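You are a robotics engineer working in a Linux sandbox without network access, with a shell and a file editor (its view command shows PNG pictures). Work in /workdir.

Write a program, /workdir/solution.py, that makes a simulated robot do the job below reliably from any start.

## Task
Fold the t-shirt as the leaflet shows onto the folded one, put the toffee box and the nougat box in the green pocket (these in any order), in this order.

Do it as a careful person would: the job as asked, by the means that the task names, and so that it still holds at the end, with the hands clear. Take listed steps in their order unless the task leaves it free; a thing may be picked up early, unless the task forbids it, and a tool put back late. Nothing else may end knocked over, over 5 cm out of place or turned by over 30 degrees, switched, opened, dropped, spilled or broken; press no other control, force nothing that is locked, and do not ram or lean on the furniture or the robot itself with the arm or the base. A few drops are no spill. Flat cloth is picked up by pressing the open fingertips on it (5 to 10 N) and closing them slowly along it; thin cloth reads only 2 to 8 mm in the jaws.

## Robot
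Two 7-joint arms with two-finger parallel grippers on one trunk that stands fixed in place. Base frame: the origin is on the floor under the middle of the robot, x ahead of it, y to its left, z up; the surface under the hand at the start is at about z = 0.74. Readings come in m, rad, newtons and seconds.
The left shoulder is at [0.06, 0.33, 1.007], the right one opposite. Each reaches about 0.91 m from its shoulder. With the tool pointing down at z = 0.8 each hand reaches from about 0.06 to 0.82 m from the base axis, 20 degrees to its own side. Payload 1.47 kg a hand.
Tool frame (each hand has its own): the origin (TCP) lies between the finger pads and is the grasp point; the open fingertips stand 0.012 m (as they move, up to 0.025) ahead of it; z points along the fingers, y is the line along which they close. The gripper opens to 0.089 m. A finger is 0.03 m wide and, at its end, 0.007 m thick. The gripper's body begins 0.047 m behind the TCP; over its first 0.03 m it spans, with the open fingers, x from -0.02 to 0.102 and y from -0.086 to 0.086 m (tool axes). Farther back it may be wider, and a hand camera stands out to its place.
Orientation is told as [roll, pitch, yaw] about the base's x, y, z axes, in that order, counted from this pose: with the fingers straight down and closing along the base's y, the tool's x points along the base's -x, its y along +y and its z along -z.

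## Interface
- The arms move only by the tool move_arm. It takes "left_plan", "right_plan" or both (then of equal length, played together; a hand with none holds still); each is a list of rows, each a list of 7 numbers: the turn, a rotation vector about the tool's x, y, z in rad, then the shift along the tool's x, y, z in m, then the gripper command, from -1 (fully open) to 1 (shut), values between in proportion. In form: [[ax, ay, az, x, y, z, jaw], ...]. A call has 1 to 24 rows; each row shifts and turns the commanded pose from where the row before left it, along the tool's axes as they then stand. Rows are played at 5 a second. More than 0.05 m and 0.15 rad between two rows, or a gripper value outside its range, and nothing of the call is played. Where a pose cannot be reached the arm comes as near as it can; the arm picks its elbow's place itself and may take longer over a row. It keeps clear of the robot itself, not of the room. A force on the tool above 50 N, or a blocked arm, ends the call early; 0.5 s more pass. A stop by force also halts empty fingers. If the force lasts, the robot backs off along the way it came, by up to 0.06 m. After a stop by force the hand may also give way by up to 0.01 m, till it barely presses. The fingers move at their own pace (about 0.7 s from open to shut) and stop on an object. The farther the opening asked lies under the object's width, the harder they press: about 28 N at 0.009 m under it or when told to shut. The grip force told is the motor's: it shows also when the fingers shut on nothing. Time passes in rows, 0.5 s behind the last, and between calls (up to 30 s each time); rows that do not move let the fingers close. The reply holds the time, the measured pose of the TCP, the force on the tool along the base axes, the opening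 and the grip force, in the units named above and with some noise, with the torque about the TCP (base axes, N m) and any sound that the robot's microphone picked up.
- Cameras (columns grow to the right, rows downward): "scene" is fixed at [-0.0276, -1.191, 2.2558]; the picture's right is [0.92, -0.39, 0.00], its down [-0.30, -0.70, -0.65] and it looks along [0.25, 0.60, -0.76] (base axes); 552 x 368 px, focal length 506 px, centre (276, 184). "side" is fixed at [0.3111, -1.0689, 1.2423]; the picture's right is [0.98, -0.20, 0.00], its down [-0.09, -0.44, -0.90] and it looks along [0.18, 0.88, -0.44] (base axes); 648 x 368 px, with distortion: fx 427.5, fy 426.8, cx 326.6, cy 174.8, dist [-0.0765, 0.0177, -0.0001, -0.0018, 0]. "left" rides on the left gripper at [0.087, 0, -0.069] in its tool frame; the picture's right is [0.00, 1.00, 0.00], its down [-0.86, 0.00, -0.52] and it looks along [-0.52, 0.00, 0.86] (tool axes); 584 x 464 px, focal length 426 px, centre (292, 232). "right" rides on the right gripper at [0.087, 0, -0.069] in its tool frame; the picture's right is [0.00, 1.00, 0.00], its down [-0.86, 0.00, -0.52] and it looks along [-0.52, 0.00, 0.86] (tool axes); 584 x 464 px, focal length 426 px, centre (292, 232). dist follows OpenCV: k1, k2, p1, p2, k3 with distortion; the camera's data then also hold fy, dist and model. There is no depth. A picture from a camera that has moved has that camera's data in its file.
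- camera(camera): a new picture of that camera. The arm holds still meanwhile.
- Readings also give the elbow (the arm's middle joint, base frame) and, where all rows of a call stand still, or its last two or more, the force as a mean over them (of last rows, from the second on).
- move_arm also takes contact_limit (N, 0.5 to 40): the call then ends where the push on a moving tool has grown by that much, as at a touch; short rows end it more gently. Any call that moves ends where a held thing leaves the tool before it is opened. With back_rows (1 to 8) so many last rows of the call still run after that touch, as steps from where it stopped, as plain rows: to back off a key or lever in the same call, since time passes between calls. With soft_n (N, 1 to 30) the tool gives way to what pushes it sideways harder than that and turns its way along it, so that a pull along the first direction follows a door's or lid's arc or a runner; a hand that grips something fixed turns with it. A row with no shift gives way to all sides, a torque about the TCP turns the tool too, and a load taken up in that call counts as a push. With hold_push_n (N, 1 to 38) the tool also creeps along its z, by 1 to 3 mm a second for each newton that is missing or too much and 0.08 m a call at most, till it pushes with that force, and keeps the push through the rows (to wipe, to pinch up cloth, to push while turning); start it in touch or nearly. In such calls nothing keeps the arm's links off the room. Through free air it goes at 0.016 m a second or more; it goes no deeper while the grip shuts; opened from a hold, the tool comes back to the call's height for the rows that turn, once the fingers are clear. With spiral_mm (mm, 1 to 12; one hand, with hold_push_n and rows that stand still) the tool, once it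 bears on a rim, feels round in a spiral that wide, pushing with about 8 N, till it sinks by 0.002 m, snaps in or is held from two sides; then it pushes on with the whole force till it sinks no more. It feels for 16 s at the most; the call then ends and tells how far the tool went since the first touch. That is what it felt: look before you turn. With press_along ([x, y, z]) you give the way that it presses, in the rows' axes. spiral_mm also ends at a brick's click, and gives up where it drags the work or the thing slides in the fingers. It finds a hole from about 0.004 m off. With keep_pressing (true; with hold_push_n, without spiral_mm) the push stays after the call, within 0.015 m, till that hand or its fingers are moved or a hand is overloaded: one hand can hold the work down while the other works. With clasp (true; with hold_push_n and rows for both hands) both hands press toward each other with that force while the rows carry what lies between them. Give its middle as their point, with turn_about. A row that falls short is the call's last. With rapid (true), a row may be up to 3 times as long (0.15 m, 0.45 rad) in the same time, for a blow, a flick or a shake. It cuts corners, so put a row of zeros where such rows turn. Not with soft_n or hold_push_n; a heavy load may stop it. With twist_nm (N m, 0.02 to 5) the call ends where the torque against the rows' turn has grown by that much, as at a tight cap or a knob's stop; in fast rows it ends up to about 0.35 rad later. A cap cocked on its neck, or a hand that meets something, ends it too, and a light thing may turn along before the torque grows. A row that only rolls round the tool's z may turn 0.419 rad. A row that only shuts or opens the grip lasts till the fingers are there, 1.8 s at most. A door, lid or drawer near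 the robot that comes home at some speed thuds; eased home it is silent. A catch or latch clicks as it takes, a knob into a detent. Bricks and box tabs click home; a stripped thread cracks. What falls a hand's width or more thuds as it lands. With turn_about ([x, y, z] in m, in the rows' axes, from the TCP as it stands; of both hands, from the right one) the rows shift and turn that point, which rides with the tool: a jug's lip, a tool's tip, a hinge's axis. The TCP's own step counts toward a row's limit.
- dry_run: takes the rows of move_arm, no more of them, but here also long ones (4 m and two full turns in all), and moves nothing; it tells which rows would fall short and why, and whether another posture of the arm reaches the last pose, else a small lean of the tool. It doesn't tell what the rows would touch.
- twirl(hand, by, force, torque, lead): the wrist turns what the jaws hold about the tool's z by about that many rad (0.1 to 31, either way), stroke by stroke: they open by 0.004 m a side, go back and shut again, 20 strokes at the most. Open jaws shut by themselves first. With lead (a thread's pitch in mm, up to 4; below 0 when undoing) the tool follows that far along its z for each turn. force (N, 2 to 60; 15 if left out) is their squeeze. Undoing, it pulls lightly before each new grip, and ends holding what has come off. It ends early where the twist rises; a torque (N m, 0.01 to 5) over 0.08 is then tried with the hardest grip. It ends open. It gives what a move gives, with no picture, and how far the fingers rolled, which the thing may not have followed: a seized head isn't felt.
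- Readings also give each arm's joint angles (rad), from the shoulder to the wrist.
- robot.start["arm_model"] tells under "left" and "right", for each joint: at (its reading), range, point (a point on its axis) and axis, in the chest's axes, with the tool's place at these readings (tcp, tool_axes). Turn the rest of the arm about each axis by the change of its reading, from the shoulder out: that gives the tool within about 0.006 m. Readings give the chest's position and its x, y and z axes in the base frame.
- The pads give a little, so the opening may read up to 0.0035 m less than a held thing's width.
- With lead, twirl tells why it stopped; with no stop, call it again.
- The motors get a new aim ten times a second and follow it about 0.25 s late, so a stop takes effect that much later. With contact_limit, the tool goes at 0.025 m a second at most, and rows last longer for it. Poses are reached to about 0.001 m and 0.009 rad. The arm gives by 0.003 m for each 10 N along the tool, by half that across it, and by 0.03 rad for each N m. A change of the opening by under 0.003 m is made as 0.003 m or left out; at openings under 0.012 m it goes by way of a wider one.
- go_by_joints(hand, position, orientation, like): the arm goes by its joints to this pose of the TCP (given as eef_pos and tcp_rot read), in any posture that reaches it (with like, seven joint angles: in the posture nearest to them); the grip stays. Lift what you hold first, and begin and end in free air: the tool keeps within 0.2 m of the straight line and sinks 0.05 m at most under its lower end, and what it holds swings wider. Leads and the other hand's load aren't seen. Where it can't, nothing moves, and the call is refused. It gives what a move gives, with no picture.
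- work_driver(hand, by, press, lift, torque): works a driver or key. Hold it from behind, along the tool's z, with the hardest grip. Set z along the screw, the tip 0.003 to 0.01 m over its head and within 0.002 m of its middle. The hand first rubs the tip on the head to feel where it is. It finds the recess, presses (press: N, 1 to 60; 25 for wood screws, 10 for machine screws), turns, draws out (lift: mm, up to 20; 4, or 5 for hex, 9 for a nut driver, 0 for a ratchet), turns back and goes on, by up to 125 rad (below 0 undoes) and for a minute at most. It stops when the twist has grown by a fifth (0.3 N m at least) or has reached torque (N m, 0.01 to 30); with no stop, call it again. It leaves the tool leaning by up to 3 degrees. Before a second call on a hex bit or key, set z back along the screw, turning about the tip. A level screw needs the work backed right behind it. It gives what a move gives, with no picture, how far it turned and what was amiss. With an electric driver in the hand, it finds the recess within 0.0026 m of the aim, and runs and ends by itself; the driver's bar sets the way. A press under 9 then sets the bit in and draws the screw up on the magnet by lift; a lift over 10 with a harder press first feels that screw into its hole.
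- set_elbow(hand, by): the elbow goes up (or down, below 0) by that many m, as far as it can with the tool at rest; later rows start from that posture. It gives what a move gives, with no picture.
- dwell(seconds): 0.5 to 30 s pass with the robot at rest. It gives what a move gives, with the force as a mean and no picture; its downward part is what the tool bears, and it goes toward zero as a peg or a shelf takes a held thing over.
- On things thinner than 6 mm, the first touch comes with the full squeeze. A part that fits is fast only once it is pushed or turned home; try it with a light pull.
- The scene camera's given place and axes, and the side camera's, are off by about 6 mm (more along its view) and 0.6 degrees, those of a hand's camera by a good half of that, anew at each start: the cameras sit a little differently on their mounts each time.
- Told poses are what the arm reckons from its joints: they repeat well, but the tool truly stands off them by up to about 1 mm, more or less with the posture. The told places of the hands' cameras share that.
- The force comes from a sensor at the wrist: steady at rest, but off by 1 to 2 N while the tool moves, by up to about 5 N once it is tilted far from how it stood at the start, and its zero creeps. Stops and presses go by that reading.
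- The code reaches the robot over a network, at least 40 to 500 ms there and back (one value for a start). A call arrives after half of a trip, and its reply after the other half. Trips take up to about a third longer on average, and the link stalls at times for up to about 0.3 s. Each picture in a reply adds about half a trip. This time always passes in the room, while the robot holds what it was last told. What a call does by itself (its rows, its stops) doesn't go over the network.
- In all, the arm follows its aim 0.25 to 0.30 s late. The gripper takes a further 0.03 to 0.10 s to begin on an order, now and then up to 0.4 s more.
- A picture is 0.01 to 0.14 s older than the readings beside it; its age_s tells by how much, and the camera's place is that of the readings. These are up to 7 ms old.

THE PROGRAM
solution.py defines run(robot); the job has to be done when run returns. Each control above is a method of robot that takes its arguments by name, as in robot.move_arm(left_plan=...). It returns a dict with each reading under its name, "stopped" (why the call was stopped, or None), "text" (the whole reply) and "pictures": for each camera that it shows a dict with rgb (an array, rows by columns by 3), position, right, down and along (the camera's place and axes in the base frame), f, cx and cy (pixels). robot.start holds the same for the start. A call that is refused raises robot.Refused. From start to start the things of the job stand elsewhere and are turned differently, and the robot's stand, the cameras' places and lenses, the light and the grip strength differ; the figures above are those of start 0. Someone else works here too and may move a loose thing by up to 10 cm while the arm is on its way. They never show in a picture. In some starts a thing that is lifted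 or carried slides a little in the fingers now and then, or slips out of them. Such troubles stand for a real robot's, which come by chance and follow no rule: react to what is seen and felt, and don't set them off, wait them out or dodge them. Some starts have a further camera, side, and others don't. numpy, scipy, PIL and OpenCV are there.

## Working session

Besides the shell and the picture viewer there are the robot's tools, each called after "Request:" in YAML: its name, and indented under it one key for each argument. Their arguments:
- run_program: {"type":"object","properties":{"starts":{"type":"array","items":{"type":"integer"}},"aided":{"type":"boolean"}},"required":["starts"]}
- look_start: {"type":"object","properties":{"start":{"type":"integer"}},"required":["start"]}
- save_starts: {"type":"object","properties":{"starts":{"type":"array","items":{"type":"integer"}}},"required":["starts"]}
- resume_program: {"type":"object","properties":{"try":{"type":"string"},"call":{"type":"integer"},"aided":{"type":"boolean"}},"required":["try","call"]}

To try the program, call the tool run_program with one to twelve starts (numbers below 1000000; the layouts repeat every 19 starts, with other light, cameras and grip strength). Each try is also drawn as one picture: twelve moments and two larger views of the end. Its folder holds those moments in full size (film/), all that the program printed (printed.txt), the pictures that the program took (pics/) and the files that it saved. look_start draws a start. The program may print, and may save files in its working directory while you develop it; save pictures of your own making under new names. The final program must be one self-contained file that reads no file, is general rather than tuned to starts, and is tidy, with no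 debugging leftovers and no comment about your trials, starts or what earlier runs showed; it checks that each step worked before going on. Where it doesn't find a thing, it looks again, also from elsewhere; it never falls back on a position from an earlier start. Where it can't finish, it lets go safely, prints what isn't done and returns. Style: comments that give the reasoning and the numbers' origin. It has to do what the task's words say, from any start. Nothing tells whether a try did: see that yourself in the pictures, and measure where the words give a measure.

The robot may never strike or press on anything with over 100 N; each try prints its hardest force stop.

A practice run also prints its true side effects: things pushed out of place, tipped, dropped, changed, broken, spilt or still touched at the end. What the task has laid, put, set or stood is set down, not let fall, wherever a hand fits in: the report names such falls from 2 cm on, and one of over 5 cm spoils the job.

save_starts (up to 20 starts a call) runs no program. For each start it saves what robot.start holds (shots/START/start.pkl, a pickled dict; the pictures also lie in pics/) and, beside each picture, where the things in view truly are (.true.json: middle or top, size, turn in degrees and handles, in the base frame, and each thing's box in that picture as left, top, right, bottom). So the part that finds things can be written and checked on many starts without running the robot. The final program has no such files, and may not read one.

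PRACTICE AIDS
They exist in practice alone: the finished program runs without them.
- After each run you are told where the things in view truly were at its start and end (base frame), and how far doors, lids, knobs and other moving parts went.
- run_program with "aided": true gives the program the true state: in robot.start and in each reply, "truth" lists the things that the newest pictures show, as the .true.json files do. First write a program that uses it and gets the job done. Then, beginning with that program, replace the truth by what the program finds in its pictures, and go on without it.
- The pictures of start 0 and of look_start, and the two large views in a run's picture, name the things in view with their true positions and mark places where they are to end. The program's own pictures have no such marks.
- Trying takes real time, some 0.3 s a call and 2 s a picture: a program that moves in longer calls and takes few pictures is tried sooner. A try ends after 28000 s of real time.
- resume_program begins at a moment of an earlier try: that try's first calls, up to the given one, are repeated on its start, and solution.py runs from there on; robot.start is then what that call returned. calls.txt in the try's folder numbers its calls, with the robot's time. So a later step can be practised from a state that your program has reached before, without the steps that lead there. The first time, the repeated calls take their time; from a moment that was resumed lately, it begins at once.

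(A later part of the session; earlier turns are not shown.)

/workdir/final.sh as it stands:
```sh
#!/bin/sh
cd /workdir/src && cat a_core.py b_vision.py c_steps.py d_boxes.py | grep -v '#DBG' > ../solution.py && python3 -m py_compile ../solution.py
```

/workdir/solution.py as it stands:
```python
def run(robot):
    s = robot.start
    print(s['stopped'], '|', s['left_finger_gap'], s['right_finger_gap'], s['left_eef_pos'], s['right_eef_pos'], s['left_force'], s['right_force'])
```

Request:
resume_program:
  try: "045_start4149"
  call: 191

```text
start 4149: the program ran to its end; ended at 444 s after 0 calls; force stops 0; side effects: none; picture: runs/048_start4149/film.png
truly, at the start (base frame, m): red t-shirt middle [0.516, -0.004, 0.742], its own corners (two of the hem, then the upper outer ends) [[0.285, 0.164, 0.742], [0.284, -0.169, 0.742], [0.63, -0.257, 0.743], [0.632, 0.248, 0.743]], the middle of its top edge [0.719, -0.005, 0.742], 100% lying open; toffee box middle [0.4, 0.322, 0.751], turned -11.0 degrees; green pocket top [0.611, -0.52, 0.744], turned -98.0 degrees; nougat box middle [0.648, 0.279, 0.75], turned 157.0 degrees; folded red t-shirt middle [0.433, -0.493, 0.754], turned -99.0 degrees
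truly, at the end (base frame, m): red t-shirt middle [0.422, -0.483, 0.777], its own corners (two of the hem, then the upper outer ends) [[0.451, -0.448, 0.766], [0.476, -0.525, 0.766], [0.453, -0.447, 0.779], [0.446, -0.542, 0.781]], the middle of its top edge [0.525, -0.508, 0.766], 26% lying open; toffee box middle [0.47, 0.04, 0.751], turned -12.0 degrees; green pocket top [0.615, -0.52, 0.744], turned -98.0 degrees; nougat box middle [0.648, 0.279, 0.75], turned 157.0 degrees; folded red t-shirt middle [0.437, -0.494, 0.754], turned -98.0 degrees; gift tray middle [0.475, -0.5, 0.754], turned -98.0 degrees; folding leaflet middle [0.789, -0.455, 0.873], turned -90.0 degrees
None | 0.0656 0.0888 [0.6508, 0.2806, 0.7729] [0.4195, -0.4998, 1.0247] [0.4, -0.8, -0.7] [-0.2, -0.2, 0.2]
```

Request:
resume_program:
  try: "045_start3908"
  call: 143

```text
start 3908: the program ran to its end; ended at 317 s after 0 calls; force stops 0; side effects: none; picture: runs/049_start3908/film.png
truly, at the start (base frame, m): red t-shirt middle [0.551, -0.03, 0.742], its own corners (two of the hem, then the upper outer ends) [[0.319, 0.137, 0.742], [0.32, -0.196, 0.742], [0.666, -0.282, 0.743], [0.666, 0.223, 0.743]], the middle of its top edge [0.754, -0.03, 0.742], 100% lying open; toffee box middle [0.403, 0.303, 0.751], turned -105.0 degrees; green pocket top [0.652, -0.517, 0.744], turned -105.0 degrees; nougat box middle [0.674, 0.319, 0.75], turned -43.0 degrees; folded red t-shirt middle [0.478, -0.471, 0.754], turned -105.0 degrees; gift tray middle [0.515, -0.481, 0.754], turned -105.0 degrees
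truly, at the end (base frame, m): red t-shirt middle [0.465, -0.467, 0.775], its own corners (two of the hem, then the upper outer ends) [[0.568, -0.46, 0.768], [0.556, -0.528, 0.77], [0.494, -0.418, 0.78], [0.485, -0.539, 0.78]], the middle of its top edge [0.58, -0.492, 0.766], 28% lying open; toffee box middle [0.483, 0.3, 0.751], turned -111.0 degrees; green pocket top [0.652, -0.517, 0.744], turned -105.0 degrees; nougat box middle [0.674, 0.319, 0.75], turned -43.0 degrees; folded red t-shirt middle [0.479, -0.471, 0.754], turned -105.0 degrees; gift tray middle [0.515, -0.481, 0.754], turned -105.0 degrees
None | 0.0 0.0888 [0.4021, 0.2981, 0.7726] [0.4202, -0.5001, 1.025] [0.1, 0.4, -0.2] [0.5, 0.1, -0.8]
```

Request:
resume_program:
  try: "045_start5045"
  call: 176

```text
start 5045: the program ran to its end; ended at 348 s after 0 calls; force stops 0; side effects: sweet nougat is still touched; picture: runs/050_start5045/film.png
truly, at the start (base frame, m): red t-shirt middle [0.501, -0.03, 0.742], its own corners (two of the hem, then the upper outer ends) [[0.269, 0.137, 0.742], [0.27, -0.196, 0.742], [0.616, -0.282, 0.743], [0.616, 0.223, 0.743]], the middle of its top edge [0.704, -0.03, 0.742], 100% lying open; toffee box middle [0.486, 0.333, 0.751], turned -122.0 degrees; green pocket top [0.604, -0.436, 0.744], turned -89.0 degrees; nougat box middle [0.641, 0.304, 0.75], turned -164.0 degrees; folded red t-shirt middle [0.424, -0.44, 0.754], turned -89.0 degrees; gift tray middle [0.463, -0.439, 0.754], turned -89.0 degrees
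truly, at the end (base frame, m): red t-shirt middle [0.405, -0.44, 0.777], its own corners (two of the hem, then the upper outer ends) [[0.506, -0.392, 0.767], [0.503, -0.463, 0.77], [0.431, -0.4, 0.774], [0.435, -0.508, 0.783]], the middle of its top edge [0.522, -0.445, 0.766], 27% lying open; toffee box middle [0.605, -0.494, 0.755], turned 91.0 degrees; green pocket top [0.606, -0.434, 0.744], turned -88.0 degrees; nougat box middle [0.603, 0.266, 0.75], turned -165.0 degrees; folded red t-shirt middle [0.427, -0.439, 0.754], turned -89.0 degrees; gift tray middle [0.465, -0.439, 0.754], turned -88.0 degrees; folding leaflet middle [0.792, -0.461, 0.873], turned -91.0 degrees
stopped in row 5 (left hand): the force on the tool changed by as much as was asked; the commanded pose now lies on the row's line, as far along as the tool got | 0.0664 0.0888 [0.6399, 0.3084, 0.7796] [0.4199, -0.4999, 1.0248] [-0.9, 0.3, 1.6] [-0.9, 0.5, -0.3]
```

Request:
resume_program:
  try: "045_start5115"
  call: 142

```text
start 5115: the program ran to its end; ended at 297 s after 0 calls; force stops 0; side effects: nougat box was let fall 4 cm into its place; picture: runs/051_start5115/film.png
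truly, at the start (base frame, m): red t-shirt middle [0.441, -0.003, 0.742], its own corners (two of the hem, then the upper outer ends) [[0.215, 0.17, 0.742], [0.205, -0.163, 0.742], [0.548, -0.259, 0.743], [0.563, 0.246, 0.743]], the middle of its top edge [0.644, -0.009, 0.742], 100% lying open; toffee box middle [0.397, 0.39, 0.751], turned -152.0 degrees; green pocket top [0.57, -0.427, 0.744], turned -90.0 degrees; nougat box middle [0.35, 0.27, 0.75], turned -33.0 degrees; folded red t-shirt middle [0.39, -0.426, 0.754], turned -90.0 degrees; gift tray middle [0.428, -0.427, 0.754], turned -90.0 degrees
truly, at the end (base frame, m): red t-shirt middle [0.381, -0.425, 0.776], its own corners (two of the hem, then the upper outer ends) [[0.484, -0.382, 0.774], [0.466, -0.45, 0.766], [0.414, -0.379, 0.776], [0.413, -0.492, 0.782]], the middle of its top edge [0.496, -0.429, 0.766], 26% lying open; toffee box middle [0.397, 0.39, 0.751], turned -152.0 degrees; green pocket top [0.57, -0.427, 0.744], turned -90.0 degrees; nougat box middle [0.345, 0.263, 0.75], turned -34.0 degrees; folded red t-shirt middle [0.391, -0.426, 0.754], turned -90.0 degrees; gift tray middle [0.429, -0.427, 0.754], turned -90.0 degrees; folding leaflet middle [0.748, -0.463, 0.873], turned -96.0 degrees
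stopped in row 2 (left hand): the held thing left the tool; the commanded pose is now the measured one | 0.0 0.0889 [0.3499, 0.2683, 0.8172] [0.4205, -0.5001, 1.0247] [0.2, -0.3, -0.4] [0.1, 0.0, -0.2]
```

```bash
cd /workdir && ./final.sh && cmp solution.py runs/045_start4149/solution.py && cmp solution.py old/r045/solution.py && echo identical && grep -nE "DBG|open\(|truth|imwrite|log\(" solution.py; grep -n "print(" solution.py; wc -l solution.py
```

```text
identical
1042:        print('Stopped:', trouble)
1045:        print('Not done:', item)
1045 solution.py
```

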